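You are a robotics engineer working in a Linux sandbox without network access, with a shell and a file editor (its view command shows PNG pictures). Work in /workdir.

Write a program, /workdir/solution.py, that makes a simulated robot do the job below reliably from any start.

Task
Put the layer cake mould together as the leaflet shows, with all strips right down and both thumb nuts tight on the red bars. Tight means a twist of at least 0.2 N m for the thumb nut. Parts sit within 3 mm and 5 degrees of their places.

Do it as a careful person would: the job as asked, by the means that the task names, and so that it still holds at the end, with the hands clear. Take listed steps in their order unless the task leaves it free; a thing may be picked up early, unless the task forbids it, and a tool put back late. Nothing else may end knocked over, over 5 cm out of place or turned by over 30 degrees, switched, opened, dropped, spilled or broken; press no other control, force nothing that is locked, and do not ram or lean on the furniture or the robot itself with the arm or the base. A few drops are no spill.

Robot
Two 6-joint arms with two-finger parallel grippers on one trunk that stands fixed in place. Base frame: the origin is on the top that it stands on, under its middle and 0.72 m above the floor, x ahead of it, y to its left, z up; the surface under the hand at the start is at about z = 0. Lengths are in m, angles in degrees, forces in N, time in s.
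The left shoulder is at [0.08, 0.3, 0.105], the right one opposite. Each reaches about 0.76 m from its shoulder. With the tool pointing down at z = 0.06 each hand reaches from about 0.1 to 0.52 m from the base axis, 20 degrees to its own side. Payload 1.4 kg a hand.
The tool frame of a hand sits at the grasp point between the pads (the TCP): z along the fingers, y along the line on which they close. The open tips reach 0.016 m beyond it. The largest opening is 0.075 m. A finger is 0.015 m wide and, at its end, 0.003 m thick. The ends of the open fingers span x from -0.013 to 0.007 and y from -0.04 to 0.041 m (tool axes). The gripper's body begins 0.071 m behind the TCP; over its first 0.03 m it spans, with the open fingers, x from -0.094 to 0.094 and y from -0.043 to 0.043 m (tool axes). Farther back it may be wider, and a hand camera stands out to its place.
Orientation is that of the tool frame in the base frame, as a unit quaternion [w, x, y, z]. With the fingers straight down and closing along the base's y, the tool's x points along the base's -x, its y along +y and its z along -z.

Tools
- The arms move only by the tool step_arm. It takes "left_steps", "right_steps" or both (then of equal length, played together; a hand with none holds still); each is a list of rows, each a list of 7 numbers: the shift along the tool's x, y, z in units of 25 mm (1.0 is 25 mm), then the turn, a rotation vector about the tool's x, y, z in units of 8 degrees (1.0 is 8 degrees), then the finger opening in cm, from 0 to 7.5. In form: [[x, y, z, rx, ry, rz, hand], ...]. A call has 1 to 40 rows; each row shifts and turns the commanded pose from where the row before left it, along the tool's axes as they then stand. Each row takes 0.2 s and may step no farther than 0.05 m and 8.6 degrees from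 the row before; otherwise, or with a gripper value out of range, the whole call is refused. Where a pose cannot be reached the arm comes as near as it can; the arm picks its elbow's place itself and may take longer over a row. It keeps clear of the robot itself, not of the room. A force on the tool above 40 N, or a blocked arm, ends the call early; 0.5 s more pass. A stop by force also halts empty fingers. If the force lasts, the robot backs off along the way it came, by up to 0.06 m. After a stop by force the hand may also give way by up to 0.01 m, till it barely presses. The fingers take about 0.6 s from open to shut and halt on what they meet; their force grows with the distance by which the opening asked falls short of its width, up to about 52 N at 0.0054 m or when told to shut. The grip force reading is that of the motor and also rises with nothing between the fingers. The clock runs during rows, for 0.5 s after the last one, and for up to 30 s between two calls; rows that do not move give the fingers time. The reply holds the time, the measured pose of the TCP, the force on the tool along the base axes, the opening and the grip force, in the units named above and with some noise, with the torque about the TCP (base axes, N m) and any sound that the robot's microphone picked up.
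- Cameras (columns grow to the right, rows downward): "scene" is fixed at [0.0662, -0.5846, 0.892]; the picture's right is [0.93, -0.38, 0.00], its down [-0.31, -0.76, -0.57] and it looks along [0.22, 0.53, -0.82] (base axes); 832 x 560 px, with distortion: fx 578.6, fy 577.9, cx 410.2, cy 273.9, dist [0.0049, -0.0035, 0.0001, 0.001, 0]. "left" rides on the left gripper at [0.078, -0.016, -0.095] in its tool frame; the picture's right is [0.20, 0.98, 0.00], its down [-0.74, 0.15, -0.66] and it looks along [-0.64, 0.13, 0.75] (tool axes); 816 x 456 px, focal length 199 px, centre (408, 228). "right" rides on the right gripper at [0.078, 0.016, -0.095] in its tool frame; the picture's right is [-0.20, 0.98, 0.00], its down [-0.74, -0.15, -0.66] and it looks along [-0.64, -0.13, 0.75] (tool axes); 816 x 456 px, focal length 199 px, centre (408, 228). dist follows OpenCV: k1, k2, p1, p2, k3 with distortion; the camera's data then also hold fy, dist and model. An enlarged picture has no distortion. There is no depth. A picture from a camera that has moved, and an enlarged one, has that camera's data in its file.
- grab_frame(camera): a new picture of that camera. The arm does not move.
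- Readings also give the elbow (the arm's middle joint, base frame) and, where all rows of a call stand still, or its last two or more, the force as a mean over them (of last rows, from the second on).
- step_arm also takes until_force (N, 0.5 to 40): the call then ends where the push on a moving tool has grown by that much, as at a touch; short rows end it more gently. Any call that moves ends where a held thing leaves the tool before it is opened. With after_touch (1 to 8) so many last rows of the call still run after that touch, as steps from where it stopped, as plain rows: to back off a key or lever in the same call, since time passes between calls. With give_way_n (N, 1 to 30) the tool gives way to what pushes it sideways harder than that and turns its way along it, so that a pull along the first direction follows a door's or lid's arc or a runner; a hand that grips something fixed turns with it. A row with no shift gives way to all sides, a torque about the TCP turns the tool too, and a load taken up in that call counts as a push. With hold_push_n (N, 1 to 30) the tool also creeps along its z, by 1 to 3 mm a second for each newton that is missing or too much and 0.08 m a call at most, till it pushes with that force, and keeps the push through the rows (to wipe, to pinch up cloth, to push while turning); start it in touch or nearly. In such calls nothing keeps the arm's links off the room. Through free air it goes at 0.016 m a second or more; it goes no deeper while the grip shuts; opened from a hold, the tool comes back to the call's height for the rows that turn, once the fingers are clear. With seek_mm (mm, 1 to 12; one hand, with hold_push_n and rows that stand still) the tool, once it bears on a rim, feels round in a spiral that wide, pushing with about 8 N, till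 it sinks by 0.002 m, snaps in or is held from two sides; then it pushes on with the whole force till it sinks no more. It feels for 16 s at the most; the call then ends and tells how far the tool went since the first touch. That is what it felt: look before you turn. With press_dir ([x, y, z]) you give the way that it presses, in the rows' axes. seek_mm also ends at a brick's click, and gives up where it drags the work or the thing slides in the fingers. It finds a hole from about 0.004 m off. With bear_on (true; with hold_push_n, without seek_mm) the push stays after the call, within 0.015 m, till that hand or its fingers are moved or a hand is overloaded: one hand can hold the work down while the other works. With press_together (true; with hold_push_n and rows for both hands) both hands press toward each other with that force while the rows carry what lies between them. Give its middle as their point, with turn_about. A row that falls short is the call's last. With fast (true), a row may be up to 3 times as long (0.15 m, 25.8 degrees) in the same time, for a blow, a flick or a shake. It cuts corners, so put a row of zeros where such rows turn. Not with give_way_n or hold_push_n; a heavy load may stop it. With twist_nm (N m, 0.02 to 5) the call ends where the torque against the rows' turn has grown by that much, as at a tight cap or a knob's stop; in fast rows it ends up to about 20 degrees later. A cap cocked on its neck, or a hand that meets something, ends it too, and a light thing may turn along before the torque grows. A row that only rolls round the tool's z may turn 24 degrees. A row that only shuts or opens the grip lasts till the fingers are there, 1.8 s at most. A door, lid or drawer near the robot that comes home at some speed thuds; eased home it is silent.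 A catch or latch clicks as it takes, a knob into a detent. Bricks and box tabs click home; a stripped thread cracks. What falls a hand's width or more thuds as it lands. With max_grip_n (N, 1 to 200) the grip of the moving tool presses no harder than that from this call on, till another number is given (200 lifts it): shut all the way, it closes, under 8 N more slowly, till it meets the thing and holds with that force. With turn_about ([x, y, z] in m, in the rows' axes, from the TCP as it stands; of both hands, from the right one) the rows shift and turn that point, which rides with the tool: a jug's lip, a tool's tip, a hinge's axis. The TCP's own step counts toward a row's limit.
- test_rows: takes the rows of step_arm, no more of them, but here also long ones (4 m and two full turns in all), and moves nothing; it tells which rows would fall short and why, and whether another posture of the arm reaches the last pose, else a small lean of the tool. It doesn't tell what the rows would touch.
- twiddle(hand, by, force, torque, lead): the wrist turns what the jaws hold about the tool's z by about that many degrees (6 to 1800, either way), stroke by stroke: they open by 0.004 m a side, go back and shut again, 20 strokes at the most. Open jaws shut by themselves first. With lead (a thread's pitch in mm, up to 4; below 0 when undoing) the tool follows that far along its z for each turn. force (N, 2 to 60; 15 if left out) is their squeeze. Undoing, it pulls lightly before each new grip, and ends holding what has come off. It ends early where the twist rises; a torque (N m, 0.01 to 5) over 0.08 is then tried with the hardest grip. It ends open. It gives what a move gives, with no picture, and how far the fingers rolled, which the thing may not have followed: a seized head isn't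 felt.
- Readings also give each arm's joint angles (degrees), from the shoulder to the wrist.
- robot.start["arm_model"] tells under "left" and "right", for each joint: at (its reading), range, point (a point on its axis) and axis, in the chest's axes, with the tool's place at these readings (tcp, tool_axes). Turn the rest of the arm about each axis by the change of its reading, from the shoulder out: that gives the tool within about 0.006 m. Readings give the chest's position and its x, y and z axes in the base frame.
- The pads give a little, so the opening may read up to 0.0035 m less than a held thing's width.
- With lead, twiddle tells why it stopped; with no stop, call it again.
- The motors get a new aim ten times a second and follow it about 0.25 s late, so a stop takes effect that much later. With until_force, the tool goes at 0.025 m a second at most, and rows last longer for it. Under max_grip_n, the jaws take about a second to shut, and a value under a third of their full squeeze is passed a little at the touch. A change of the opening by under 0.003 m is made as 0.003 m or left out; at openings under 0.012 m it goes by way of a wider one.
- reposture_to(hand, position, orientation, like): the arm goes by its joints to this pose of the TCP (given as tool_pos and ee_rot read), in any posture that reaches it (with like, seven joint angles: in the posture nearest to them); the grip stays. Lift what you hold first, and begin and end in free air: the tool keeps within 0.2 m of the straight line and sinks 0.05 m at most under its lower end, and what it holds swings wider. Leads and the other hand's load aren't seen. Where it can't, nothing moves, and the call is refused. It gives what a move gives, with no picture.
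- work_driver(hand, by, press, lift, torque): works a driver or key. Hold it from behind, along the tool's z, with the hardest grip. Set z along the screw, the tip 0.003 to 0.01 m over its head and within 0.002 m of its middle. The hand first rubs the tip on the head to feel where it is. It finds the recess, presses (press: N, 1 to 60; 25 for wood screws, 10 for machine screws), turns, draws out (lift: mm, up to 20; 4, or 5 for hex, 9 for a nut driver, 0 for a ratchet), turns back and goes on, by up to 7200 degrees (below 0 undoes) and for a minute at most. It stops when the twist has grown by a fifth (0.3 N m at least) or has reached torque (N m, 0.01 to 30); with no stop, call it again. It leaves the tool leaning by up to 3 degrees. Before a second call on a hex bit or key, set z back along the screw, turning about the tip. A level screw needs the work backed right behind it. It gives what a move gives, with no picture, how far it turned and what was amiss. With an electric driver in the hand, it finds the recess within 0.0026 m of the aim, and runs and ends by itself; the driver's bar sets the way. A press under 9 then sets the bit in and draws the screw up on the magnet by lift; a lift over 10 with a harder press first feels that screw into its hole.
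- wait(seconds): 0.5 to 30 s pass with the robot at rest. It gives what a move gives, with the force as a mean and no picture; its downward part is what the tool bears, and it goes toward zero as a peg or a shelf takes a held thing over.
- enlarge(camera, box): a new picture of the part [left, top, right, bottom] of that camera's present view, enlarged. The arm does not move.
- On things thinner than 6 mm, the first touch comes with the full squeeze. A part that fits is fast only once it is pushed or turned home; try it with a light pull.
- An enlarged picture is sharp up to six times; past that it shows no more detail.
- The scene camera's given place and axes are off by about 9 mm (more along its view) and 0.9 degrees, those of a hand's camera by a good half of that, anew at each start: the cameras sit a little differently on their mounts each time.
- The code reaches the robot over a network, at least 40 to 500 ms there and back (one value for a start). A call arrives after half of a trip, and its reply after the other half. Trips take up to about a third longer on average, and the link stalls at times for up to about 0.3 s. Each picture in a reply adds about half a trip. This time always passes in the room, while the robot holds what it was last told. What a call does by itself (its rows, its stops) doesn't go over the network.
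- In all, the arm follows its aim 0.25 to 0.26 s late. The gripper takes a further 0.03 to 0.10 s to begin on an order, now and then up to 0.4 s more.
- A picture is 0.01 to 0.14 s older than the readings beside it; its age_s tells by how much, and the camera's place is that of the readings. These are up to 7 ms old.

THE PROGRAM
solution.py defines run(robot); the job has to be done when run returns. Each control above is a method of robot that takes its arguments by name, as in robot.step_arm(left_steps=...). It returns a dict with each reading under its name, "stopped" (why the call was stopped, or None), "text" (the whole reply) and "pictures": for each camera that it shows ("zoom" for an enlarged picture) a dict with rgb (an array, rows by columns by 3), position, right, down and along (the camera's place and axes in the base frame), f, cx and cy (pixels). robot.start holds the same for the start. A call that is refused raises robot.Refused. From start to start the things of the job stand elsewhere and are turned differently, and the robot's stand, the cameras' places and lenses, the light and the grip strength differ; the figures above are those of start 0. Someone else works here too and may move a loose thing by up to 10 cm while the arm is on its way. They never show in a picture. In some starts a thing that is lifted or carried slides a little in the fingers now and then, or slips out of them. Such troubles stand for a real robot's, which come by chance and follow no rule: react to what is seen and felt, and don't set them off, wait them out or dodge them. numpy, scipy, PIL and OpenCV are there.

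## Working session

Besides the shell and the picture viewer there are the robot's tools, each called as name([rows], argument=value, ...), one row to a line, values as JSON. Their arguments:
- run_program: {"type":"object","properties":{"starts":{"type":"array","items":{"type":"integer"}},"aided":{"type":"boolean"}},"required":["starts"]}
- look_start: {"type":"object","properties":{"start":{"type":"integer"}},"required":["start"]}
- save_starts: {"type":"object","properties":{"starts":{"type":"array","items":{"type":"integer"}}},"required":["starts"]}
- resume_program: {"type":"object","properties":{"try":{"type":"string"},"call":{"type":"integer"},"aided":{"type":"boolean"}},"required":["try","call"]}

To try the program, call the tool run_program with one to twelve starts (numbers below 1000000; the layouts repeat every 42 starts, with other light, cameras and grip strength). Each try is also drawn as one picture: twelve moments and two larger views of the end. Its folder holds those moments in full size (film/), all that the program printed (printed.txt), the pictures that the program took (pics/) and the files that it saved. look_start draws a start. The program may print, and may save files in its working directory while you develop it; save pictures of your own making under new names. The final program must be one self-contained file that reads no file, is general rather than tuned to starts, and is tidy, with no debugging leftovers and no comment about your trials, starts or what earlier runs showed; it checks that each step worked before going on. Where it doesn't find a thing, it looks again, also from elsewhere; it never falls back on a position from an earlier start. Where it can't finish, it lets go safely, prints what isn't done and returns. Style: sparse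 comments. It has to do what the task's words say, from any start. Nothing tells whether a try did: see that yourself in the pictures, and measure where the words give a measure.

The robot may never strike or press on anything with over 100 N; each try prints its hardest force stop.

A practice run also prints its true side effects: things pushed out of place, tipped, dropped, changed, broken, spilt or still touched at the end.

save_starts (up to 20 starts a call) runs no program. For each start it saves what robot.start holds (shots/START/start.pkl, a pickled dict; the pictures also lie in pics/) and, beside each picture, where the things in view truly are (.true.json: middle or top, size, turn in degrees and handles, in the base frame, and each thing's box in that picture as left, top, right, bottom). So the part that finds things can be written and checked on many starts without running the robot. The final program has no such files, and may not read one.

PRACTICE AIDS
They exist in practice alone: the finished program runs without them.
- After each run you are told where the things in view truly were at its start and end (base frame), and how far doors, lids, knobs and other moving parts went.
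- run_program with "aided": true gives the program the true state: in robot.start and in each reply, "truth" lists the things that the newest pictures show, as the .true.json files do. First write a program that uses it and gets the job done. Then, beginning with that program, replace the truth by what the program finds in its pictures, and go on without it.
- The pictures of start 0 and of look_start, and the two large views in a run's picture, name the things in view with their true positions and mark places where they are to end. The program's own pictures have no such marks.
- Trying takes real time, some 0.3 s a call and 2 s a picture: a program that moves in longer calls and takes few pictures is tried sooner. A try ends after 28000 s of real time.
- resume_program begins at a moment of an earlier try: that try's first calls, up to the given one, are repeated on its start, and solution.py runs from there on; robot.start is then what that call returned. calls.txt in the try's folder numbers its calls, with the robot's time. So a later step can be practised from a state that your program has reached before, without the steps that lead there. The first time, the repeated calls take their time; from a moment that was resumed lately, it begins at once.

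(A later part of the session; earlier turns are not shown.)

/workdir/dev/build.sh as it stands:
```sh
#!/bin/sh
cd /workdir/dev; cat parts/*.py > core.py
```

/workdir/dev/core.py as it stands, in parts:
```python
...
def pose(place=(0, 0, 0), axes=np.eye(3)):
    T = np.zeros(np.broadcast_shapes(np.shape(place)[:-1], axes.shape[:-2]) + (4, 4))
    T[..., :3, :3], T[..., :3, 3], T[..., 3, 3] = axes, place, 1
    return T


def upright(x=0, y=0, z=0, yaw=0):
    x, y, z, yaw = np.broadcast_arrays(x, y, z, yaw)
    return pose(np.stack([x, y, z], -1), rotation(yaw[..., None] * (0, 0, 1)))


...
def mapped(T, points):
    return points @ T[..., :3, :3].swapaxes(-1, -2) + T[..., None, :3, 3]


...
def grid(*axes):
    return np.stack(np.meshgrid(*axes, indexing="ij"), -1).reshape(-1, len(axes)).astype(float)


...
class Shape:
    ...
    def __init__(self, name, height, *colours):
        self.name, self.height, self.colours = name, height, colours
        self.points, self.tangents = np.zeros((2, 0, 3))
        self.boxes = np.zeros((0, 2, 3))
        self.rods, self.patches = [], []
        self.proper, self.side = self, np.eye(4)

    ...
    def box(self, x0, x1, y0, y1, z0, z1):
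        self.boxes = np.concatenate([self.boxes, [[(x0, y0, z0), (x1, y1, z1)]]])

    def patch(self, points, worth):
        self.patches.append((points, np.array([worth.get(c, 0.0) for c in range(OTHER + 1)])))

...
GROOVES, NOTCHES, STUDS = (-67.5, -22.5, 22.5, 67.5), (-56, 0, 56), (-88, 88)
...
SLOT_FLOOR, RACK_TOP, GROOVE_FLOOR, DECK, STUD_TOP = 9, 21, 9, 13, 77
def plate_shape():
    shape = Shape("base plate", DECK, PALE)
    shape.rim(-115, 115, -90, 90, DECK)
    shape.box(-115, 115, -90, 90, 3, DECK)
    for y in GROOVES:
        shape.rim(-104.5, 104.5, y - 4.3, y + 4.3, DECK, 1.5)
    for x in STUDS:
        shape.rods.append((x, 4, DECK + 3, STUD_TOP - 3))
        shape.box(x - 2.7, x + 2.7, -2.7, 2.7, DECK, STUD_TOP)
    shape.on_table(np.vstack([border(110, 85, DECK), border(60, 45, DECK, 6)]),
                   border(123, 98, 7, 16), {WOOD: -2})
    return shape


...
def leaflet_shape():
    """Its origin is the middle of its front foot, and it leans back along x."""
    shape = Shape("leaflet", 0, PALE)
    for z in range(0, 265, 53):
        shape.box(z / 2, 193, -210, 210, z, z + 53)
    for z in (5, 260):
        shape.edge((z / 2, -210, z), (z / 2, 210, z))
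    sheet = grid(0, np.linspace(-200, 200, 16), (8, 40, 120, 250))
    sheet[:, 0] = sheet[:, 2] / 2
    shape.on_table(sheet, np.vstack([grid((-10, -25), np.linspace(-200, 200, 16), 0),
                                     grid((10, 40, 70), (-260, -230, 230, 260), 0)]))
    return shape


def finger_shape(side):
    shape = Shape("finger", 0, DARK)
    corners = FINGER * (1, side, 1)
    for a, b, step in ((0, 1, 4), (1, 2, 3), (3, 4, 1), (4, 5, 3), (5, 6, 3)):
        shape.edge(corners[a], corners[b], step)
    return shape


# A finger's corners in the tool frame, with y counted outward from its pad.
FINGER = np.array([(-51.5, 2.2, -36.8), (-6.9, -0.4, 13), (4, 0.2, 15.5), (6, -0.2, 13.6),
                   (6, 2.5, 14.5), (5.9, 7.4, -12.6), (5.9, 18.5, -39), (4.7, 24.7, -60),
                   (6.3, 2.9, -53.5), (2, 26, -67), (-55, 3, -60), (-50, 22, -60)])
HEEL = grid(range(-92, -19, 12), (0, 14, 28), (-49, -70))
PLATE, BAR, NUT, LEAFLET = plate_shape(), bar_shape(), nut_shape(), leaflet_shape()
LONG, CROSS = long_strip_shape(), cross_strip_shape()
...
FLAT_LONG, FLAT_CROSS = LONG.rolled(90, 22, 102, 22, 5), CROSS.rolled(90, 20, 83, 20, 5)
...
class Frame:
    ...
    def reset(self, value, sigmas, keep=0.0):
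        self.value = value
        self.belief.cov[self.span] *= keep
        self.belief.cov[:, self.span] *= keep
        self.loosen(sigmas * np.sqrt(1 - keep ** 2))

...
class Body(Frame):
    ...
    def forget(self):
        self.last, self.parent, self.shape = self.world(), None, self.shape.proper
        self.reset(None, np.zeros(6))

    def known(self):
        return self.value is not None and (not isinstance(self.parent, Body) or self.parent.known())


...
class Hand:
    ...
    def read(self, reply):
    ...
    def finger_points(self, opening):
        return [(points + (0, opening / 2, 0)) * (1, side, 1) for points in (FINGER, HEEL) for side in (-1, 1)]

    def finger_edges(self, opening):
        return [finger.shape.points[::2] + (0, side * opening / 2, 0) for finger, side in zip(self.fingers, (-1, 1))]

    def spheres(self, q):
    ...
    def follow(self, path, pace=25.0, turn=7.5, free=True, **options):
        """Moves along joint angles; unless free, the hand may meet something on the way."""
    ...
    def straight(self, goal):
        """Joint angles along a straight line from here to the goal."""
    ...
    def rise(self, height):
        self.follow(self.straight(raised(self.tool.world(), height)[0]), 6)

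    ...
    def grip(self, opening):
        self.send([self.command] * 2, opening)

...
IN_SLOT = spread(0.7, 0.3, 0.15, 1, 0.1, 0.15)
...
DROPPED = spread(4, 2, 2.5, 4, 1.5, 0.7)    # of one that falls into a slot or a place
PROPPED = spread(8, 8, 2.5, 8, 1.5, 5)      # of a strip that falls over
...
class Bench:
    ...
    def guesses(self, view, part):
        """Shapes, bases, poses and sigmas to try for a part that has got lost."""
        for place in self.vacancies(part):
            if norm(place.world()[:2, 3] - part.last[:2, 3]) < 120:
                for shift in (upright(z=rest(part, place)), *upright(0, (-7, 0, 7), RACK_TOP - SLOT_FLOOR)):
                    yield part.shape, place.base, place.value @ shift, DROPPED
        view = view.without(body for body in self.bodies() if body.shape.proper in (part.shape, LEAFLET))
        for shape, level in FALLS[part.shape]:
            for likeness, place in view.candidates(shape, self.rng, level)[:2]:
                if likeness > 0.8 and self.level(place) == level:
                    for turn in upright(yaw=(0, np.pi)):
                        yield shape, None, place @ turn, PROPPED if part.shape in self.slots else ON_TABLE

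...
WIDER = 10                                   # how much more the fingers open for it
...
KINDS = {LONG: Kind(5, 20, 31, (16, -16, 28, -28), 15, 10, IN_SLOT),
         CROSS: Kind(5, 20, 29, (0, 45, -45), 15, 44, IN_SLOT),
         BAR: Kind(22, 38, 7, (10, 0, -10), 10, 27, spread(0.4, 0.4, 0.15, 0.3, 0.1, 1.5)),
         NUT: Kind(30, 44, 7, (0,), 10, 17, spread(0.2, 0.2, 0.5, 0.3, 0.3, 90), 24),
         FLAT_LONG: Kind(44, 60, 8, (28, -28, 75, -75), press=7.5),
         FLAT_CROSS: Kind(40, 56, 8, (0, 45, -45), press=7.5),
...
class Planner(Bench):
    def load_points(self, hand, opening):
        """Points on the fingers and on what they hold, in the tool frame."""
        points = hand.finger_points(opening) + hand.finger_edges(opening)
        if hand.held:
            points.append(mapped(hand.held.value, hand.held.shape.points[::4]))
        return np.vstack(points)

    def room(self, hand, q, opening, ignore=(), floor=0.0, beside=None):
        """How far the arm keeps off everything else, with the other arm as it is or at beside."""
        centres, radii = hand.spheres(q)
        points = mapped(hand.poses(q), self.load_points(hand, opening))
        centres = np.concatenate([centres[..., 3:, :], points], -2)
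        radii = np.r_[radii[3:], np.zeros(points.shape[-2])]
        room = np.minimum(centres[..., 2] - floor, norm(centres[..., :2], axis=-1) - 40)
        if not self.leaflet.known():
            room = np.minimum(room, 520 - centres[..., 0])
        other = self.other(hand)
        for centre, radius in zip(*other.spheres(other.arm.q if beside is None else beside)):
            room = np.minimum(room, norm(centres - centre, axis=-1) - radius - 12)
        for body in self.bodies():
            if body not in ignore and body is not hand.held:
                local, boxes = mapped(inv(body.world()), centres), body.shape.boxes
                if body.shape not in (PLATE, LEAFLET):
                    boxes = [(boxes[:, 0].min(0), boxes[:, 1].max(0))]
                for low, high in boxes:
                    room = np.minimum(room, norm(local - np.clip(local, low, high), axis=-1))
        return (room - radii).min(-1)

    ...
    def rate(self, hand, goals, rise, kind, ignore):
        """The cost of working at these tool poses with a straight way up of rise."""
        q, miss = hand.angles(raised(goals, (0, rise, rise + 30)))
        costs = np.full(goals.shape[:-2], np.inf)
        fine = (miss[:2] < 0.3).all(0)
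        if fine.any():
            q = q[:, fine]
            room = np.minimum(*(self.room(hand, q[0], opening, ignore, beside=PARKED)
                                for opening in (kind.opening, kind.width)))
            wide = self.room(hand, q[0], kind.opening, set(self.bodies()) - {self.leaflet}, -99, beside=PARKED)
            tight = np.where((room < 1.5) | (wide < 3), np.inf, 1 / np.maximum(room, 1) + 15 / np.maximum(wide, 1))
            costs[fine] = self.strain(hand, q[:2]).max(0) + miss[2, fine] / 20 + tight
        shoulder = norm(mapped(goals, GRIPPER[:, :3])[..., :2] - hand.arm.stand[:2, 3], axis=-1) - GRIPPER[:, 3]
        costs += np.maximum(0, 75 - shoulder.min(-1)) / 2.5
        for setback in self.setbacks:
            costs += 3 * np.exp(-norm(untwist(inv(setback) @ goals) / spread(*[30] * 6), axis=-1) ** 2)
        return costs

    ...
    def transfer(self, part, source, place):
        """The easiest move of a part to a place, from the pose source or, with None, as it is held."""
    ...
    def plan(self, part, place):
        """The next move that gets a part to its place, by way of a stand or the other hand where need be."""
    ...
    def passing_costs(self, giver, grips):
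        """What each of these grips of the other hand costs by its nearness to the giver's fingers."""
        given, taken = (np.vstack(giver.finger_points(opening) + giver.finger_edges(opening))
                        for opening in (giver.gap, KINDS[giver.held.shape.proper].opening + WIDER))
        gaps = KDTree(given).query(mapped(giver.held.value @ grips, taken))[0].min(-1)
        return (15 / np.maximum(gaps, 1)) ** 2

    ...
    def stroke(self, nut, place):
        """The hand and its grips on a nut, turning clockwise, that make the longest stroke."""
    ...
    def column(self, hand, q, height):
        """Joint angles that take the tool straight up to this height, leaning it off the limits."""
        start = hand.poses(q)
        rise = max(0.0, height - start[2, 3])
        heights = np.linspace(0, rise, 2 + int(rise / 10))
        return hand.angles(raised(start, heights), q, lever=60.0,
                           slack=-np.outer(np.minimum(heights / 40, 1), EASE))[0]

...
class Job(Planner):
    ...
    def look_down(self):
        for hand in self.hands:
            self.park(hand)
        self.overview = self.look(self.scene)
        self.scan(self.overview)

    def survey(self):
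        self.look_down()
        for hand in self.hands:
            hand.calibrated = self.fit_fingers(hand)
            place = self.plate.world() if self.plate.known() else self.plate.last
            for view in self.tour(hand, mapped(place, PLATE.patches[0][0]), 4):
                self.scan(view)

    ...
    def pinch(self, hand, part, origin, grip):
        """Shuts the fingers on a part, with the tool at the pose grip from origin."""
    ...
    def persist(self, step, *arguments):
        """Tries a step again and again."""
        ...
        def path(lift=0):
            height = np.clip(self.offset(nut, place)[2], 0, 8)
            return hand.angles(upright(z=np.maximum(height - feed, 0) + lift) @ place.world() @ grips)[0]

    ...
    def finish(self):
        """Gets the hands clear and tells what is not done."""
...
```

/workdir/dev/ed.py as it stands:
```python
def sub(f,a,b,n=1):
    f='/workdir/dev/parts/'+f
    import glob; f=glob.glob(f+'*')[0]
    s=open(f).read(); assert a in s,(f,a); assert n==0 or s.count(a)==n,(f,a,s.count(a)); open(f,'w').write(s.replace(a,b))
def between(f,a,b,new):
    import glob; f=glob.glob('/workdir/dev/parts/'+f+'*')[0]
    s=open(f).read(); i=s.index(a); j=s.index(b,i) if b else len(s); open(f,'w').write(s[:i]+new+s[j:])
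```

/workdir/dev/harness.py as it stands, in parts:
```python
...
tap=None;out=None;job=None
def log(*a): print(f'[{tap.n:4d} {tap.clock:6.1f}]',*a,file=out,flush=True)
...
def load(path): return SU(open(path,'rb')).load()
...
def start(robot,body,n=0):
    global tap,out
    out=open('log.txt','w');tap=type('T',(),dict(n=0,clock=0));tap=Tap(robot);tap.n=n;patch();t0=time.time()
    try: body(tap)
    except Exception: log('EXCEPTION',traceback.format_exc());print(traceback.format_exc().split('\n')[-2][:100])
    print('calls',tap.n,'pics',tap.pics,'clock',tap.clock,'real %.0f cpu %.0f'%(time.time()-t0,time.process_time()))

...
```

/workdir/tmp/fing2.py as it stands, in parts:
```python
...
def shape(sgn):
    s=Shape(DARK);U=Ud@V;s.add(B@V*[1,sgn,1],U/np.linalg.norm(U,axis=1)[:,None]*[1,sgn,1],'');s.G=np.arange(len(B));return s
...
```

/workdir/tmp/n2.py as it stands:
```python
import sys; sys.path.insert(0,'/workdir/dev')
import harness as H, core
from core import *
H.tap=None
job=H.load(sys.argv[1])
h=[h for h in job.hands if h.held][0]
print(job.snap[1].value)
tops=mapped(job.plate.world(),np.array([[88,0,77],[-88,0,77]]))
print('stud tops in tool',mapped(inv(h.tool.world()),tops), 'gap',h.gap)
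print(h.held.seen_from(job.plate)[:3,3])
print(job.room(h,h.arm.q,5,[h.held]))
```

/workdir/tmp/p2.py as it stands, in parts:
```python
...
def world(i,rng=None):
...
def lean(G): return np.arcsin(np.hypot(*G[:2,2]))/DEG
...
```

View /workdir/tmp/m.jpg

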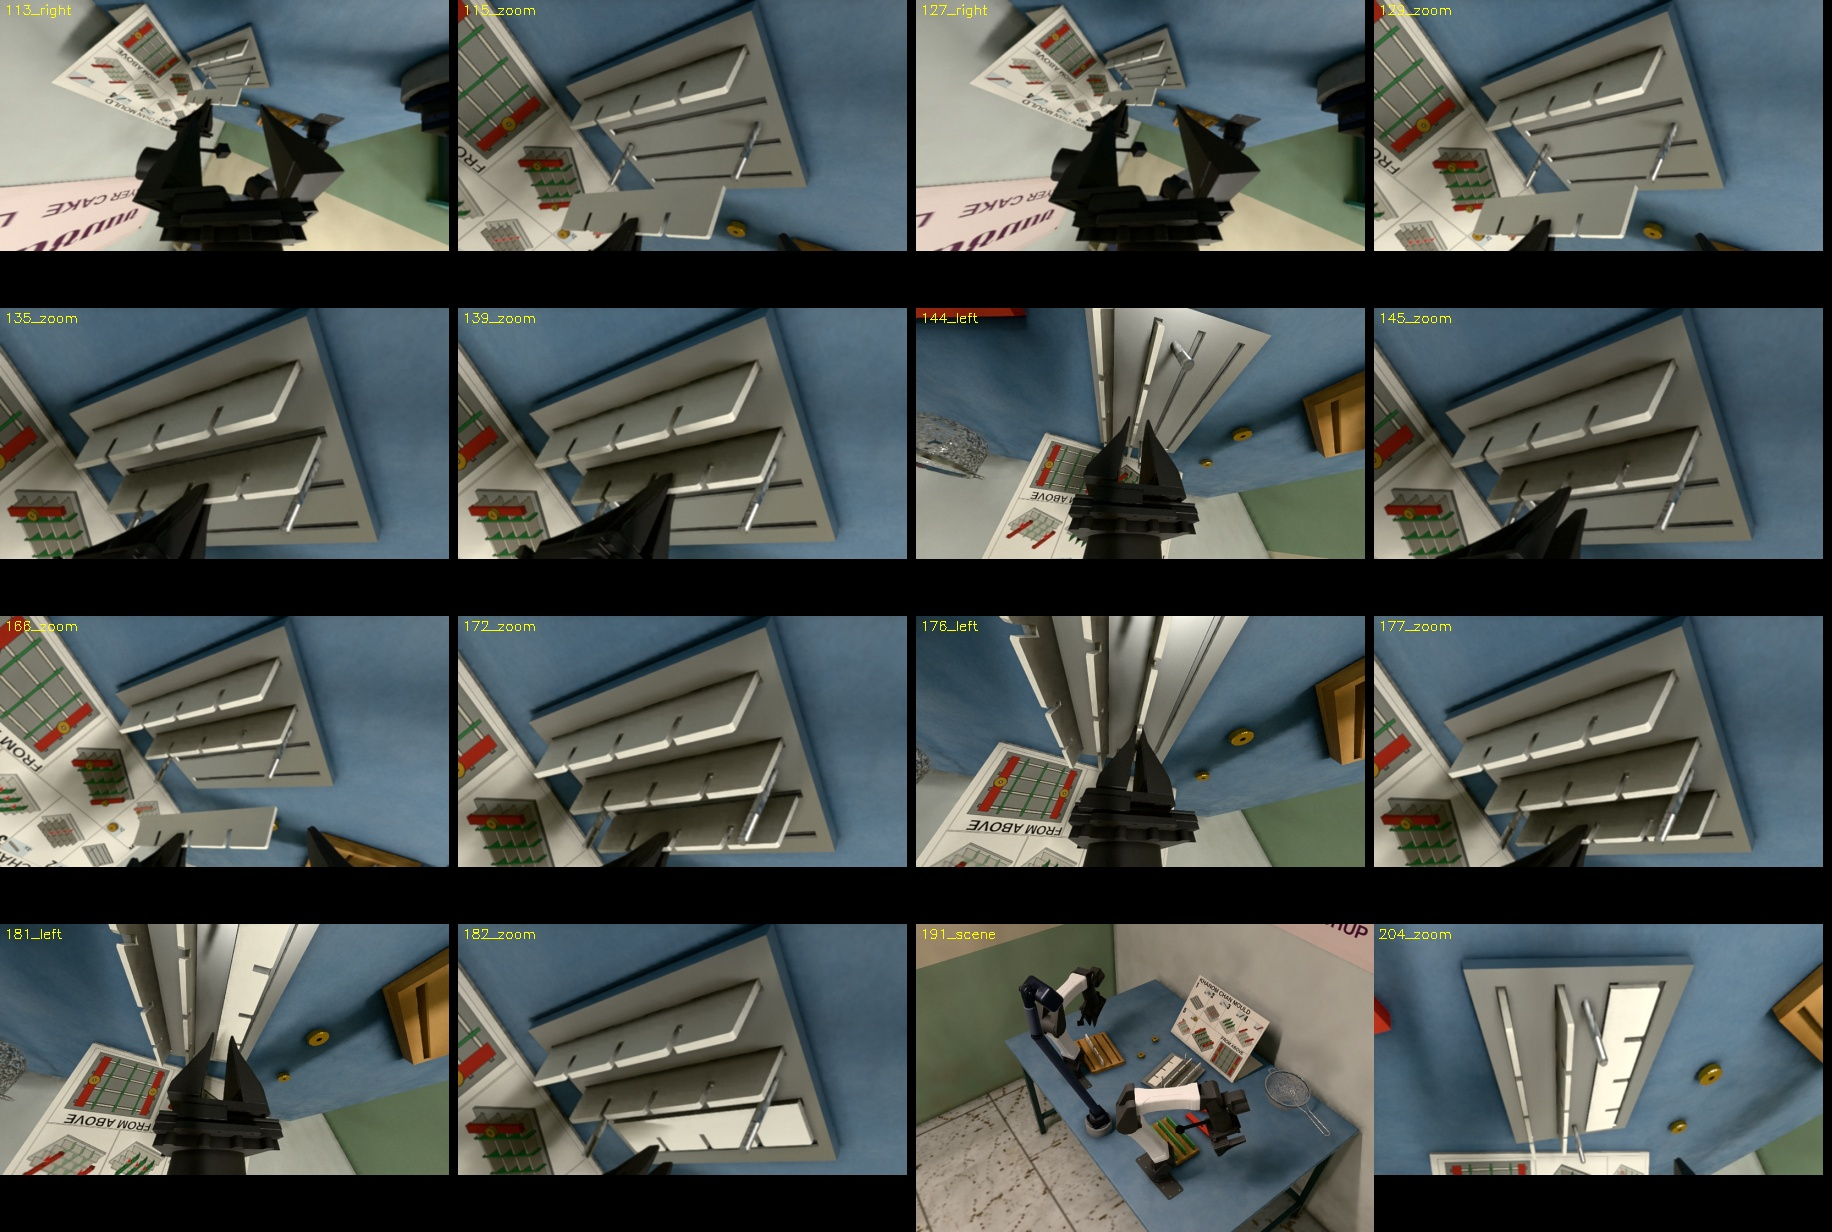

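```bash
cd /workdir; cat > /tmp/e.py <<'E'
from ed import *
sub('b','''    for z in range(0, 265, 53):
        shape.box(z / 2, 193, -210, 210, z, z + 53)
''','''    for z in range(0, 260, 20):
        shape.box(z / 2, 193, -210, 210, z, z + 25)
''')
sub('b','''# A finger's corners in''','''def finger_skin():
    """Points on a finger's back and outer side, so close that no stud fits between them."""
    z, share = grid(range(-58, 0, 7), np.linspace(0, 1, 8)).T
    back, thickness = np.interp(z, FINGER[[10, 0, 1], 2], FINGER[[10, 0, 1], 0]), np.interp(-z, *FINGER[4:8, 2:0:-1].T * [[-1], [1]])
    return np.vstack([np.c_[back + share * (6 - back), thickness, z], np.c_[back, share * thickness, z][::2],
                      grid(range(-92, -54, 7), range(0, 29, 7), -49)])


# A finger's corners in''')
sub('b','''    back, thickness = np.interp(z, FINGER[[10, 0, 1], 2], FINGER[[10, 0, 1], 0]), np.interp(-z, *FINGER[4:8, 2:0:-1].T * [[-1], [1]])
''','''    back = np.interp(z, (-60, -37, 13), (-55, -51.5, -7))
    thickness = np.interp(z, (-60, -39, -12.6, 14.5), (24.7, 18.5, 7.4, 2.5))
''')
sub('b','''HEEL = grid(range(-92, -19, 12), (0, 14, 28), (-49, -70))
''','''HEEL = grid((-92, -20), (0, 28), (-49, -70))
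SKIN = finger_skin()
''')
sub('e','''    def finger_edges(self, opening):
        return [finger.shape.points[::2] + (0, side * opening / 2, 0) for finger, side in zip(self.fingers, (-1, 1))]
''','''    def finger_cloud(self, opening):
        points = np.vstack([FINGER, HEEL, SKIN, finger_shape(1).points[::2]]) + (0, opening / 2, 0)
        return np.vstack([points, points * (1, -1, 1)])
''')
sub('g','''        points = hand.finger_points(opening) + hand.finger_edges(opening)
''','''        points = [hand.finger_cloud(opening)]
''')
sub('g','''        given, taken = (np.vstack(giver.finger_points(opening) + giver.finger_edges(opening))
                        for opening in (giver.gap, KINDS[giver.held.shape.proper].opening + WIDER))
''','''        given, taken = map(giver.finger_cloud, (giver.gap, KINDS[giver.held.shape.proper].opening + WIDER))
''')
E
PYTHONPATH=/workdir/dev python /tmp/e.py; cat tmp/d1.py | head -12; grep -n "finger_edges\|HEEL" dev/parts/*
```

```text
import sys,time,pickle,json; sys.path.insert(0,'/workdir/dev')
from core import *
import core
np.set_printoptions(precision=2,suppress=True,linewidth=200)
NAMES={PLATE:'mould base plate',LONG_RACK:'long strip holder',CROSS_RACK:'cross strip holder',BAR:'clamp bar',NUT:'thumb nut',LEAFLET:'leaflet',LONG:'long mould strip',CROSS:'cross mould strip'}
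def truth(i):
    out=[]
    for c in('scene','left','right'):
        for t in json.load(open(f'/workdir/shots/{i}/pics/000_{c}.true.json'))['things']:
            if not any(t['name']==o['name'] and t['centre']==o['centre'] for o in out): out.append(t)
    return out
class R: pass
dev/parts/b_shapes.py:189:HEEL = grid((-92, -20), (0, 28), (-49, -70))
dev/parts/e_arm.py:137:        return [(points + (0, opening / 2, 0)) * (1, side, 1) for points in (FINGER, HEEL) for side in (-1, 1)]
dev/parts/e_arm.py:140:        points = np.vstack([FINGER, HEEL, SKIN, finger_shape(1).points[::2]]) + (0, opening / 2, 0)
```

```bash
cd /workdir; cat > /tmp/e.py <<'E'
from ed import *
sub('b','''    """Points on a finger's back and outer side, so close that no stud fits between them."""''','''    """Points all over a finger, so close that no stud fits between them."""''')
sub('b','''    return np.vstack([np.c_[back + share * (6 - back), thickness, z], np.c_[back, share * thickness, z][::2],
                      grid(range(-92, -54, 7), range(0, 29, 7), -49)])
''','''    return np.vstack([np.c_[back + share * (6 - back), thickness, z], np.c_[back, share * thickness, z][::2],
                      grid(range(-92, -54, 7), range(0, 29, 7), -49), finger_shape(1).points[::2], FINGER, HEEL])
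''')
sub('e','''        points = np.vstack([FINGER, HEEL, SKIN, finger_shape(1).points[::2]]) + (0, opening / 2, 0)
''','''        points = SKIN + (0, opening / 2, 0)
''')
E
PYTHONPATH=/workdir/dev python /tmp/e.py; dev/build.sh; python tmp/n2.py runs/047_start71/state0143.pkl; cat > tmp/p4.py <<'E'
from p2 import *
def studroom(B,m,part,shape):
    h=m.hand;kind=KINDS[shape];T=inv(B.plate.world())@m.place.world()@m.grip;r=99
    for o in (kind.opening,kind.width):
        P=mapped(T,h.finger_cloud(o))
        for x in STUDS: r=min(r,np.hypot(np.maximum(0,np.hypot(P[:,0]-x,P[:,1])-4),np.maximum(0,P[:,2]-77)).min())
    return r
for i in eval(sys.argv[1]):
    B=world(i);s=f'{i:2d} ';t0=time.time()
    for parts in (B.longs,B.crosses,B.bars,B.nuts):
        parts=[p for p in parts if p.known()];places=list(B.places[parts[0].shape]) if parts else [];s+='||'
        while parts:
            costs=np.array([[B.transfer(p,p.world(),pl).cost for pl in places] for p in parts])
            rows,cols=linear_sum_assignment(np.minimum(costs,20));c=costs[rows,cols];h=c.argmin() if parts[0].shape is CROSS else c.argmax()
            part,place=parts.pop(rows[h]),places.pop(cols[h])
            for k in range(3):
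                m=B.plan(part,place)
                if m.cost==np.inf: s+=' ***';part.parent,part.value=place;break
                s+=' %.1f%s%.0f'%(m.cost,m.hand.side[0],lean(m.grip))
                if m.place.base is B.plate and part.shape in(LONG,CROSS):
                    r=studroom(B,m,part,part.shape)
                    if r<8: s+='[%.1f]'%r
                part.parent,part.value=m.place
                if m.place.base is place.base and norm(m.place.value[:3,3]-place.value[:3,3])<1: break
                s+='>'
            if part.shape is NUT:
                try: h,G=B.stroke(part,place);s+='(%s %d %.0f)'%(h.side[0],len(G),lean(G[0]))
                except Trouble: s+='(***)'
    print(s,'%.0f'%(time.time()-t0),flush=True)
E
cd tmp; (OMP_NUM_THREADS=1 python p4.py 'range(0,21)' > a.txt &  OMP_NUM_THREADS=1 python p4.py 'range(21,42)' > b.txt; wait); cat a.txt b.txt
```

```text
[[  1.    0.    0.    0. ]
 [  0.    1.    0.  -22.5]
 [  0.    0.    1.    9. ]
 [  0.    0.    0.    1. ]]
stud tops in tool [[-50.21  21.49 -31.78]
 [119.65  21.61  14.3 ]] gap 4.3
[  1.29 -21.23  17.85]
2.979044686694935
Still running in the background as job /tmp/bash_jobs.1000/381cea5fe336 (pid 12384).
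```

```bash
cd /workdir/tmp; cat a.txt b.txt
```

```text
 0 || 1.0l10 0.7l5 0.6l0 0.6l0|| 0.6r5[6.8] 0.6r5 1.8r5|| 0.9r5 0.6r0|| 1.9l15(r 25 0) 0.9l0(l 24 0) 33
 1 || 1.9r20 1.5r15 1.5l15 1.0l5|| 0.6r5[6.8] 0.6r5 0.6r5[6.8]|| 0.7r5 0.6r0|| 4.4l30(r 26 5) 1.6r10(r 24 0) 28
 2 || 0.5l0 0.5l0 0.5l0 0.5l0|| 0.7r5[6.8] 0.7r10 1.1r15[6.9]|| 2.5r20 0.8r5|| 1.2l10(l 23 0) 0.7l0(l 24 0) 33
 3 || 0.5l0 0.5l0 0.5l0 0.5l0|| 0.7r5[6.8] 0.7r5 2.0l20[7.0]|| 1.6r15 0.8r0|| 1.0l0(l 24 0) 0.8l0(l 24 0) 34
 4 || 0.8l5 0.5l0 0.5l0 0.5l0|| 0.6r5[6.8] 0.6r5 0.6r5[6.8]|| 0.8r5 0.8r0|| 1.9l15(r 24 0) 0.9l0(r 25 0) 37
 5 || 0.7l0 0.6l0 0.5l0 0.5l0|| 0.9r10 0.9l10[6.4] 1.1l10[6.4]|| 3.4r15 1.4r15|| 1.0l0(l 14 15) 0.6l0(l 24 0) 36
 6 || 2.1r20 1.5l15 1.0l10 0.8l5|| 0.6r5 0.6r5[6.8] 0.6r5[6.8]|| 0.7r0 0.6r0|| 2.5l15(r 24 0) 1.3r5(r 24 0) 32
 7 || 1.1r5 0.8r5 0.8r5 0.8r5|| 0.6r5[6.8] 0.6r5 0.6r5[6.8]|| 0.8r5 0.6r0|| 2.7r20(r 23 5) 1.3r5(r 25 0) 30
 8 || 0.7l5 0.6l5 0.6l0 0.5l0|| 0.6r5 0.6r5[6.8] 0.7r5[6.8]|| 1.1r0 0.6r0|| 2.3l15(l 25 0) 0.9r5(r 24 0) 39
 9 || 3.8l25 1.4l10 1.1l10 0.6l5|| 0.6r5[6.8] 0.6r5 1.4r15[6.9]|| 1.6r15 0.6r0|| 4.2l25(r 24 0) 1.6l15(l 16 10) 32
10 || 0.5l0 0.5l0 0.5l0 0.5l0|| 0.8l5[6.8] 0.9l5[6.8] 1.6l15|| 2.0r20 1.5l15|| 0.9l0(l 25 0) 0.7l0(l 24 0) 31
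11 || 0.5l0 0.5l0 0.5l0 0.5l0|| 0.8l5 0.9l10[6.4] 1.0l5[6.8]|| 2.8l25 1.4r15|| 0.7l0(l 24 0) 0.6l0(l 25 0) 29
12 || 1.0l10 0.8l5 0.7l5 0.6l5|| 1.4r15[6.9] 2.3r25 4.2r30|| 6.0r35 1.3r15|| 3.0l25(l 13 30) 0.6l0(l 24 0) 28
13 || 1.7r15 1.2l10 0.8l5 0.6l5|| 0.6r5 0.6r5[6.8] 0.6r5[6.8]|| 0.9r0 0.6r0|| 1.6r10(r 24 0) 1.0l5(r 25 0) 38
14 || 2.8r25 2.2l20 1.5l15 1.0l10|| 0.6r5[6.8] 0.7r10 1.5r15[6.9]|| 2.6r20 0.6r0|| 2.3r20(r 15 30) 2.0l15(r 25 5) 40
15 || 0.8l5 0.6l5 0.5l0 0.5l0|| 0.6r5[6.8] 1.2r15 3.6l30|| 4.2r25 0.6r0|| 1.1l10(l 18 10) 0.9l0(l 24 0) 42
16 || 0.5l0 0.5l0 0.5l0 0.5l0|| 0.7l5[6.8] 0.9l10 1.1l10[6.4]|| 4.0l30 3.4r25|| 0.7l0(l 26 5) 0.6l0(l 24 0) 38
21 || 2.6l20 1.5l15 1.1l10 0.9l5|| 0.6r5[6.8] 0.7r10 1.3r15[6.9]|| 2.3r20 0.7r0|| 4.0l30(r 15 25) 0.9l5(r 24 0) 30
22 || 0.9l5 0.8l5 0.8l5 0.8l5|| 0.6r5[6.8] 0.6r5 0.6r5[6.8]|| 1.4r10 0.7r0|| 1.4l5(l 24 0) 0.7r0(r 26 5) 35
23 || 0.5l0 0.5l0 0.5l0 0.5l0|| 0.9l10[6.4] 1.0l10[6.4] 1.5l15|| 2.9r25 2.5l25|| 0.8l0(l 25 0) 0.6l0(l 24 0) 29
24 || 1.2l10 1.1l5 0.9l5 0.9l5|| 0.6r5[6.8] 0.6r5 0.7r5[6.8]|| 0.9r0 0.6r0|| 1.2l5(r 24 0) 1.0r5(r 26 0) 31
25 || 2.1l15 1.0l5 0.6l5 0.5l0|| 1.1r15[6.9] 2.7r25 3.4l20|| 4.8l35 0.9r5|| 2.4l15(l 14 25) 0.7l5(l 24 0) 30
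26 || 0.5l0 0.5l0 0.5l0 0.5l0|| 0.6l5[6.8] 0.7l5[6.8] 1.2l5|| 3.6l30 0.6l0|| 0.9l0(l 25 5) 0.7l0(l 24 0) 34
27 || 0.5l5 0.5l0 0.5l0 0.5l0|| 1.1r15[6.9] 1.3l15[6.9] 1.3l15|| 3.2l25 1.2r10|| 2.1l10(l 24 5) 0.9l0(l 24 0) 32
28 || 1.1l10 0.9l5 0.8l5 0.8l5|| 0.6r5[6.8] 0.6r5[6.8] 0.6r5|| 0.9r0 0.7r5|| 3.2r25(r 24 0) 0.7l0(l 24 0) 34
29 || 3.0l20 2.5l20 1.4l10 0.8l5|| 0.6r5 0.6r5[6.8] 0.7r10[6.4]|| 1.3r10 0.6r0|| 3.6r25(r 21 5) 2.4r10(r 24 0) 38
30 || 0.7l5 0.6l0 0.6l0 0.5l0|| 0.6r5[6.8] 0.6r5 1.2r0[6.3]|| 1.6r0 0.8r5|| 1.0l5(l 8 0) 0.7l0(l 24 0) 49
31 || 0.6l5 0.5l0 0.5l0 0.5l0|| 0.7r10[6.4] 1.1r15 2.3l20[7.0]|| 2.6r25 0.8r5|| 2.3l15(l 17 15) 0.6l0(l 24 0) 36
32 || 1.0l10 0.8l5 0.7l5 0.6l5|| 0.9l10[6.4] 1.7r20[7.0] 1.8l15|| 2.8r25 1.7r15|| 2.8l25(r 16 30) 0.6l0(l 24 0) 35
33 || 1.9r15 1.3r10 0.8l5 0.5l0|| 0.6r5 0.6r5[6.8] 0.6r5[6.8]|| 0.8r5 0.6r0|| 2.4r15(r 23 5) 1.8l15(r 25 0) 48
34 || 0.6l5 0.5l0 0.5l0 0.5l0|| 0.6r5[6.8] 0.8r10 1.3r15[6.9]|| 2.0r20 0.8r5|| 1.7l10(l 24 5) 0.7l0(l 24 0) 45
35 || 2.1l20 1.0l5 0.6l5 0.5l0|| 0.6r5 0.7r5[6.8] 5.2r0|| 1.0r10 0.6r0|| 3.0l25(r 24 5) 0.9l10(r 25 0) 41
36 || 0.8l5 0.7l5 0.6l5 0.6l5|| 0.6l5[6.8] 1.1l10 2.6l0[6.3]|| 3.6r30 1.8l10|| 3.6l30(l 15 25) 3.5l30(l 24 0) 27
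```

```bash
cd /workdir; cat tmp/a.txt tmp/b.txt | tail -n +18 | grep -E "^(17|18|19|20|37|38|39|40|41) "; cat > /tmp/e.py <<'E'
from ed import *
sub('b','''        self.rods, self.patches = [], []
''','''        self.rods, self.patches, self.obstacles = [], [], []
''')
sub('b','''    def patch(self, points, worth):''','''    def bounds(self):
        """The boxes to keep clear of."""
        return self.obstacles or [(self.boxes[:, 0].min(0), self.boxes[:, 1].max(0))]

    def patch(self, points, worth):''')
sub('b','''        shape.box(x - 2.7, x + 2.7, -2.7, 2.7, DECK, STUD_TOP)
''','''        shape.box(x - 2.7, x + 2.7, -2.7, 2.7, DECK, STUD_TOP)
    shape.obstacles = [shape.boxes[0], *(shape.boxes[1:] + [[-3], [3]])]
''')
sub('b','''        shape.box(z / 2, 193, -210, 210, z, z + 25)
''','''        shape.box(z / 2, 193, -210, 210, z, z + 25)
    shape.obstacles = list(shape.boxes)
''')
sub('g','''                local, boxes = mapped(inv(body.world()), centres), body.shape.boxes
                if body.shape not in (PLATE, LEAFLET):
                    boxes = [(boxes[:, 0].min(0), boxes[:, 1].max(0))]
                for low, high in boxes:
''','''                local = mapped(inv(body.world()), centres)
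                for low, high in body.shape.bounds():
''')
sub('f','''                    yield part.shape, place.base, place.value @ shift, DROPPED
''','''                    yield part.shape, place.base, place.value @ shift, DROPPED
                if part.shape is LONG and place.base is self.plate:   # its colour doesn't tell it from the plate
                    for y, yaw in grid((-22, 22), (0, np.pi)):
                        yield FLAT_LONG, None, place.world() @ upright(0, y, DECK - GROOVE_FLOOR, yaw), PROPPED
''')
sub('g','15 / np.maximum(wide, 1)','20 / np.maximum(wide, 1)')
E
PYTHONPATH=/workdir/dev python /tmp/e.py; dev/build.sh; sed -n 118,132p runs/046_start67/calls.txt
```

```text
118 184.6 s step_arm
119 184.7 s grab_frame
120 185.1 s enlarge
121 189.1 s reposture_to
122 190.1 s step_arm
123 191.5 s step_arm
124 193.1 s reposture_to
125 194.1 s step_arm
126 194.2 s grab_frame
127 196.6 s step_arm
128 196.7 s grab_frame
129 198.9 s step_arm
130 200.1 s step_arm
131 201.7 s step_arm
132 203.5 s step_arm
```

save_starts(starts=[67])

```text
shots/67: start.pkl, pics/000_scene.true.json, pics/000_right.true.json, pics/000_left.true.json
```

```bash
cd /workdir; cat > solution.py <<'E'
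import sys,pickle; sys.path.insert(0,'/workdir/dev')
import harness as H, core
from core import *
def body(tap):
    tap.start=pickle.load(open('/workdir/shots/67/start.pkl','rb'))
    job=Job(tap);r=tap.wait(seconds=.5)
    for h in job.hands:
        h.read(r);h.command=h.arm.q.copy();h.opening=h.gap
    job.hands[0].rise(70)
    job.hands[0].grip(75)
    for p in job.longs: p.reset(None,np.zeros(6));p.handled=True;p.parent=None
    job.survey();job.look_down()
    ts=[t for t in tap.truth if t['name']=='long mould strip'];H.log(ts)
    parts=list(job.longs);places=list(job.places[LONG]);left=[]
    for t in ts:
        c=np.array(t['centre'])*1e3;p=parts.pop()
        pl=min(job.places[LONG]+job.slots[LONG],key=lambda pl:norm(pl.world()[:2,3]-c[:2]))
        if c[2]<25: lost=p;p.last=upright(*c[:2]);continue
        p.parent=pl.base;p.reset(pl.value,IN_SLOT)
        if pl.base is job.plate: job.done[p]=pl;places=[o for o in places if o is not pl]
        else: left.append(p)
    place=min(places,key=lambda pl:abs(pl.value[1,3]))
    H.log('result',job.persist(job.install,lost,place))
    job.finish()
def run(robot): H.start(robot,body,153)
E
```

```text
(no output)
```

resume_program(try="046_start67", call=153, aided=true)

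```text
start 67: the program ran to its end; ended at 240 s after 1 calls; force stops 0; side effects: none; picture: runs/049_start67/film.png
truly, at the start (base frame, m): mould base plate middle [0.404, 0.039, 0.039], turned -164.0 degrees; long mould strip middle [0.162, 0.365, 0.031], turned -99.0 degrees; long mould strip middle [0.201, 0.358, 0.031], turned -99.0 degrees; long mould strip middle [0.241, 0.352, 0.031], turned -99.0 degrees; long mould strip middle [0.28, 0.345, 0.031], turned -99.0 degrees; cross mould strip middle [0.141, -0.218, 0.029], turned -92.0 degrees; cross mould strip middle [0.181, -0.219, 0.029], turned -92.0 degrees; cross mould strip middle [0.221, -0.22, 0.029], turned -92.0 degrees; clamp bar middle [0.317, -0.238, 0.008], turned -88.0 degrees; clamp bar middle [0.4, -0.208, 0.008], turned -62.0 degrees; thumb nut middle [0.485, 0.279, 0.008], turned 172.0 degrees; thumb nut middle [0.366, 0.228, 0.008], turned -122.0 degrees; long strip holder middle [0.221, 0.355, 0.011], turned -99.0 degrees; cross strip holder middle [0.181, -0.219, 0.011], turned -92.0 degrees; sieve middle [0.67, -0.39, 0.046], turned -100.0 degrees; leaflet middle [0.68, 0.074, 0.133], turned -90.0 degrees
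truly, at the end (base frame, m): mould base plate middle [0.404, 0.039, 0.039], turned -164.0 degrees; long mould strip middle [0.423, -0.026, 0.031], turned 16.0 degrees; long mould strip middle [0.201, 0.358, 0.031], turned -99.0 degrees; long mould strip middle [0.398, 0.061, 0.031], turned -164.0 degrees; long mould strip middle [0.41, 0.018, 0.031], turned -164.0 degrees; cross mould strip middle [0.141, -0.218, 0.029], turned -92.0 degrees; cross mould strip middle [0.181, -0.219, 0.029], turned -92.0 degrees; cross mould strip middle [0.221, -0.22, 0.029], turned -92.0 degrees; clamp bar middle [0.317, -0.238, 0.008], turned -88.0 degrees; clamp bar middle [0.4, -0.208, 0.008], turned -62.0 degrees; thumb nut middle [0.485, 0.279, 0.008], turned 172.0 degrees; thumb nut middle [0.366, 0.228, 0.008], turned -122.0 degrees; cross strip holder middle [0.181, -0.219, 0.011], turned -92.0 degrees; leaflet middle [0.68, 0.074, 0.133], turned -90.0 degrees; long strip holder middle [0.221, 0.355, 0.011], turned -99.0 degrees
core.Trouble: the left arm can't reach
calls 154 pics 0 clock 239.6 real 1 cpu 1
```

```bash
cd /workdir; paste <(grep -E "grab_frame|enlarge" runs/046_start67/calls.txt) <(ls runs/046_start67/pics/*.png | sed 's/.*\///' | tail -n +4) | sed -n 38,70p; cat runs/049_start67/log.txt | tail -12
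```

```text
115 176.8 s enlarge	139_zoom.png
119 184.7 s grab_frame	144_left.png
120 185.1 s enlarge	145_zoom.png
126 194.2 s grab_frame	152_left.png
128 196.7 s grab_frame	154_left.png
137 209.3 s grab_frame	164_right.png
138 209.7 s grab_frame	165_left.png
139 210.1 s enlarge	166_zoom.png
143 221.8 s grab_frame	171_left.png
144 222.1 s enlarge	172_zoom.png
147 229.6 s grab_frame	176_left.png
148 230.1 s enlarge	177_zoom.png
152 238.3 s grab_frame	181_left.png
153 238.6 s enlarge	182_zoom.png
161 252.4 s grab_frame	191_scene.png
164 256.2 s grab_frame	194_left.png
167 261.8 s grab_frame	197_left.png
172 270.8 s grab_frame	203_right.png
173 273.8 s enlarge	204_zoom.png
176 279.4 s grab_frame	207_right.png
181 298.3 s grab_frame	213_left.png
183 300.7 s grab_frame	215_left.png
192 313.2 s grab_frame	225_right.png
193 313.6 s grab_frame	226_left.png
194 314.0 s enlarge	227_zoom.png
198 325.4 s grab_frame	231_left.png
199 325.9 s enlarge	232_zoom.png
202 333.7 s grab_frame	236_left.png
203 334.2 s enlarge	237_zoom.png
207 338.7 s grab_frame	241_left.png
208 339.2 s enlarge	242_zoom.png
    try: body(tap)
         ~~~~^^^^^
  File "solution.py", line 9, in body
    job.hands[0].rise(70)
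    ~~~~~~~~~~~~~~~~~^^^^
  File "/workdir/dev/core.py", line 849, in rise
    self.follow(self.straight(raised(self.tool.world(), height)[0]), 6)
                ~~~~~~~~~~~~~^^^^^^^^^^^^^^^^^^^^^^^^^^^^^^^^^^^^^^
  File "/workdir/dev/core.py", line 845, in straight
    raise Trouble(f"the {self.side} arm can't reach")
core.Trouble: the left arm can't reach
```

```bash
cd /workdir; cat > solution.py <<'E'
import sys,pickle; sys.path.insert(0,'/workdir/dev')
import harness as H, core
from core import *
def body(tap):
    tap.start=pickle.load(open('/workdir/shots/67/start.pkl','rb'))
    job=Job(tap);r=tap.wait(seconds=.5)
    for h in job.hands:
        h.read(r);h.command=h.arm.q.copy();h.opening=h.gap
    h=job.hands[0]
    h.follow(job.column(h,h.arm.q,170),10)
    h.grip(75)
    for p in job.longs: p.reset(None,np.zeros(6));p.handled=True;p.parent=None
    job.survey();job.look_down()
    ts=[t for t in tap.truth if t['name']=='long mould strip'];H.log(ts)
    parts=list(job.longs);places=list(job.places[LONG]);left=[]
    for t in ts:
        c=np.array(t['centre'])*1e3;p=parts.pop()
        pl=min(job.places[LONG]+job.slots[LONG],key=lambda pl:norm(pl.world()[:2,3]-c[:2]))
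        p.parent=pl.base;p.reset(pl.value,IN_SLOT)
        if abs(c[1]-61)<8: lost,place=p,pl
    m=job.transfer(lost,lost.world(),None);h=m.hand
    job.pinch(h,lost,lost,m.grip);h.grip(20)
    away=np.sign(place.value[1,3])*job.plate.world()[:3,1]
    h.follow(h.straight(pose((0,0,8))@h.tool.world()),5)
    h.follow(h.straight(pose(24*away+(0,0,6))@h.tool.world()),5,free=False)
    h.rise(15)
    lost.forget()
    H.log('result',job.persist(job.install,lost,place))
    job.finish()
def run(robot): H.start(robot,body,153)
E
```

```text
(no output)
```

resume_program(try="046_start67", call=153, aided=true)

```text
start 67: the program ran to its end; ended at 432 s after 117 calls; force stops 0; side effects: none; picture: runs/050_start67/film.png
truly, at the start (base frame, m): mould base plate middle [0.404, 0.039, 0.039], turned -164.0 degrees; long mould strip middle [0.162, 0.365, 0.031], turned -99.0 degrees; long mould strip middle [0.201, 0.358, 0.031], turned -99.0 degrees; long mould strip middle [0.241, 0.352, 0.031], turned -99.0 degrees; long mould strip middle [0.28, 0.345, 0.031], turned -99.0 degrees; cross mould strip middle [0.141, -0.218, 0.029], turned -92.0 degrees; cross mould strip middle [0.181, -0.219, 0.029], turned -92.0 degrees; cross mould strip middle [0.221, -0.22, 0.029], turned -92.0 degrees; clamp bar middle [0.317, -0.238, 0.008], turned -88.0 degrees; clamp bar middle [0.4, -0.208, 0.008], turned -62.0 degrees; thumb nut middle [0.485, 0.279, 0.008], turned 172.0 degrees; thumb nut middle [0.366, 0.228, 0.008], turned -122.0 degrees; long strip holder middle [0.221, 0.355, 0.011], turned -99.0 degrees; cross strip holder middle [0.181, -0.219, 0.011], turned -92.0 degrees; sieve middle [0.67, -0.39, 0.046], turned -100.0 degrees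; leaflet middle [0.68, 0.074, 0.133], turned -90.0 degrees
truly, at the end (base frame, m): mould base plate middle [0.404, 0.039, 0.039], turned -164.0 degrees; long mould strip middle [0.423, -0.026, 0.031], turned 16.0 degrees; long mould strip middle [0.201, 0.358, 0.031], turned -99.0 degrees; long mould strip middle [0.397, 0.061, 0.031], turned 16.0 degrees; long mould strip middle [0.41, 0.018, 0.031], turned -164.0 degrees; cross mould strip middle [0.141, -0.218, 0.029], turned -92.0 degrees; cross mould strip middle [0.181, -0.219, 0.029], turned -92.0 degrees; cross mould strip middle [0.221, -0.22, 0.029], turned -92.0 degrees; clamp bar middle [0.317, -0.238, 0.008], turned -88.0 degrees; clamp bar middle [0.4, -0.208, 0.008], turned -62.0 degrees; thumb nut middle [0.485, 0.279, 0.008], turned 172.0 degrees; thumb nut middle [0.366, 0.228, 0.008], turned -122.0 degrees; long strip holder middle [0.221, 0.355, 0.011], turned -99.0 degrees; cross strip holder middle [0.181, -0.219, 0.011], turned -92.0 degrees
calls 270 pics 34 clock 431.9 real 222 cpu 69
```

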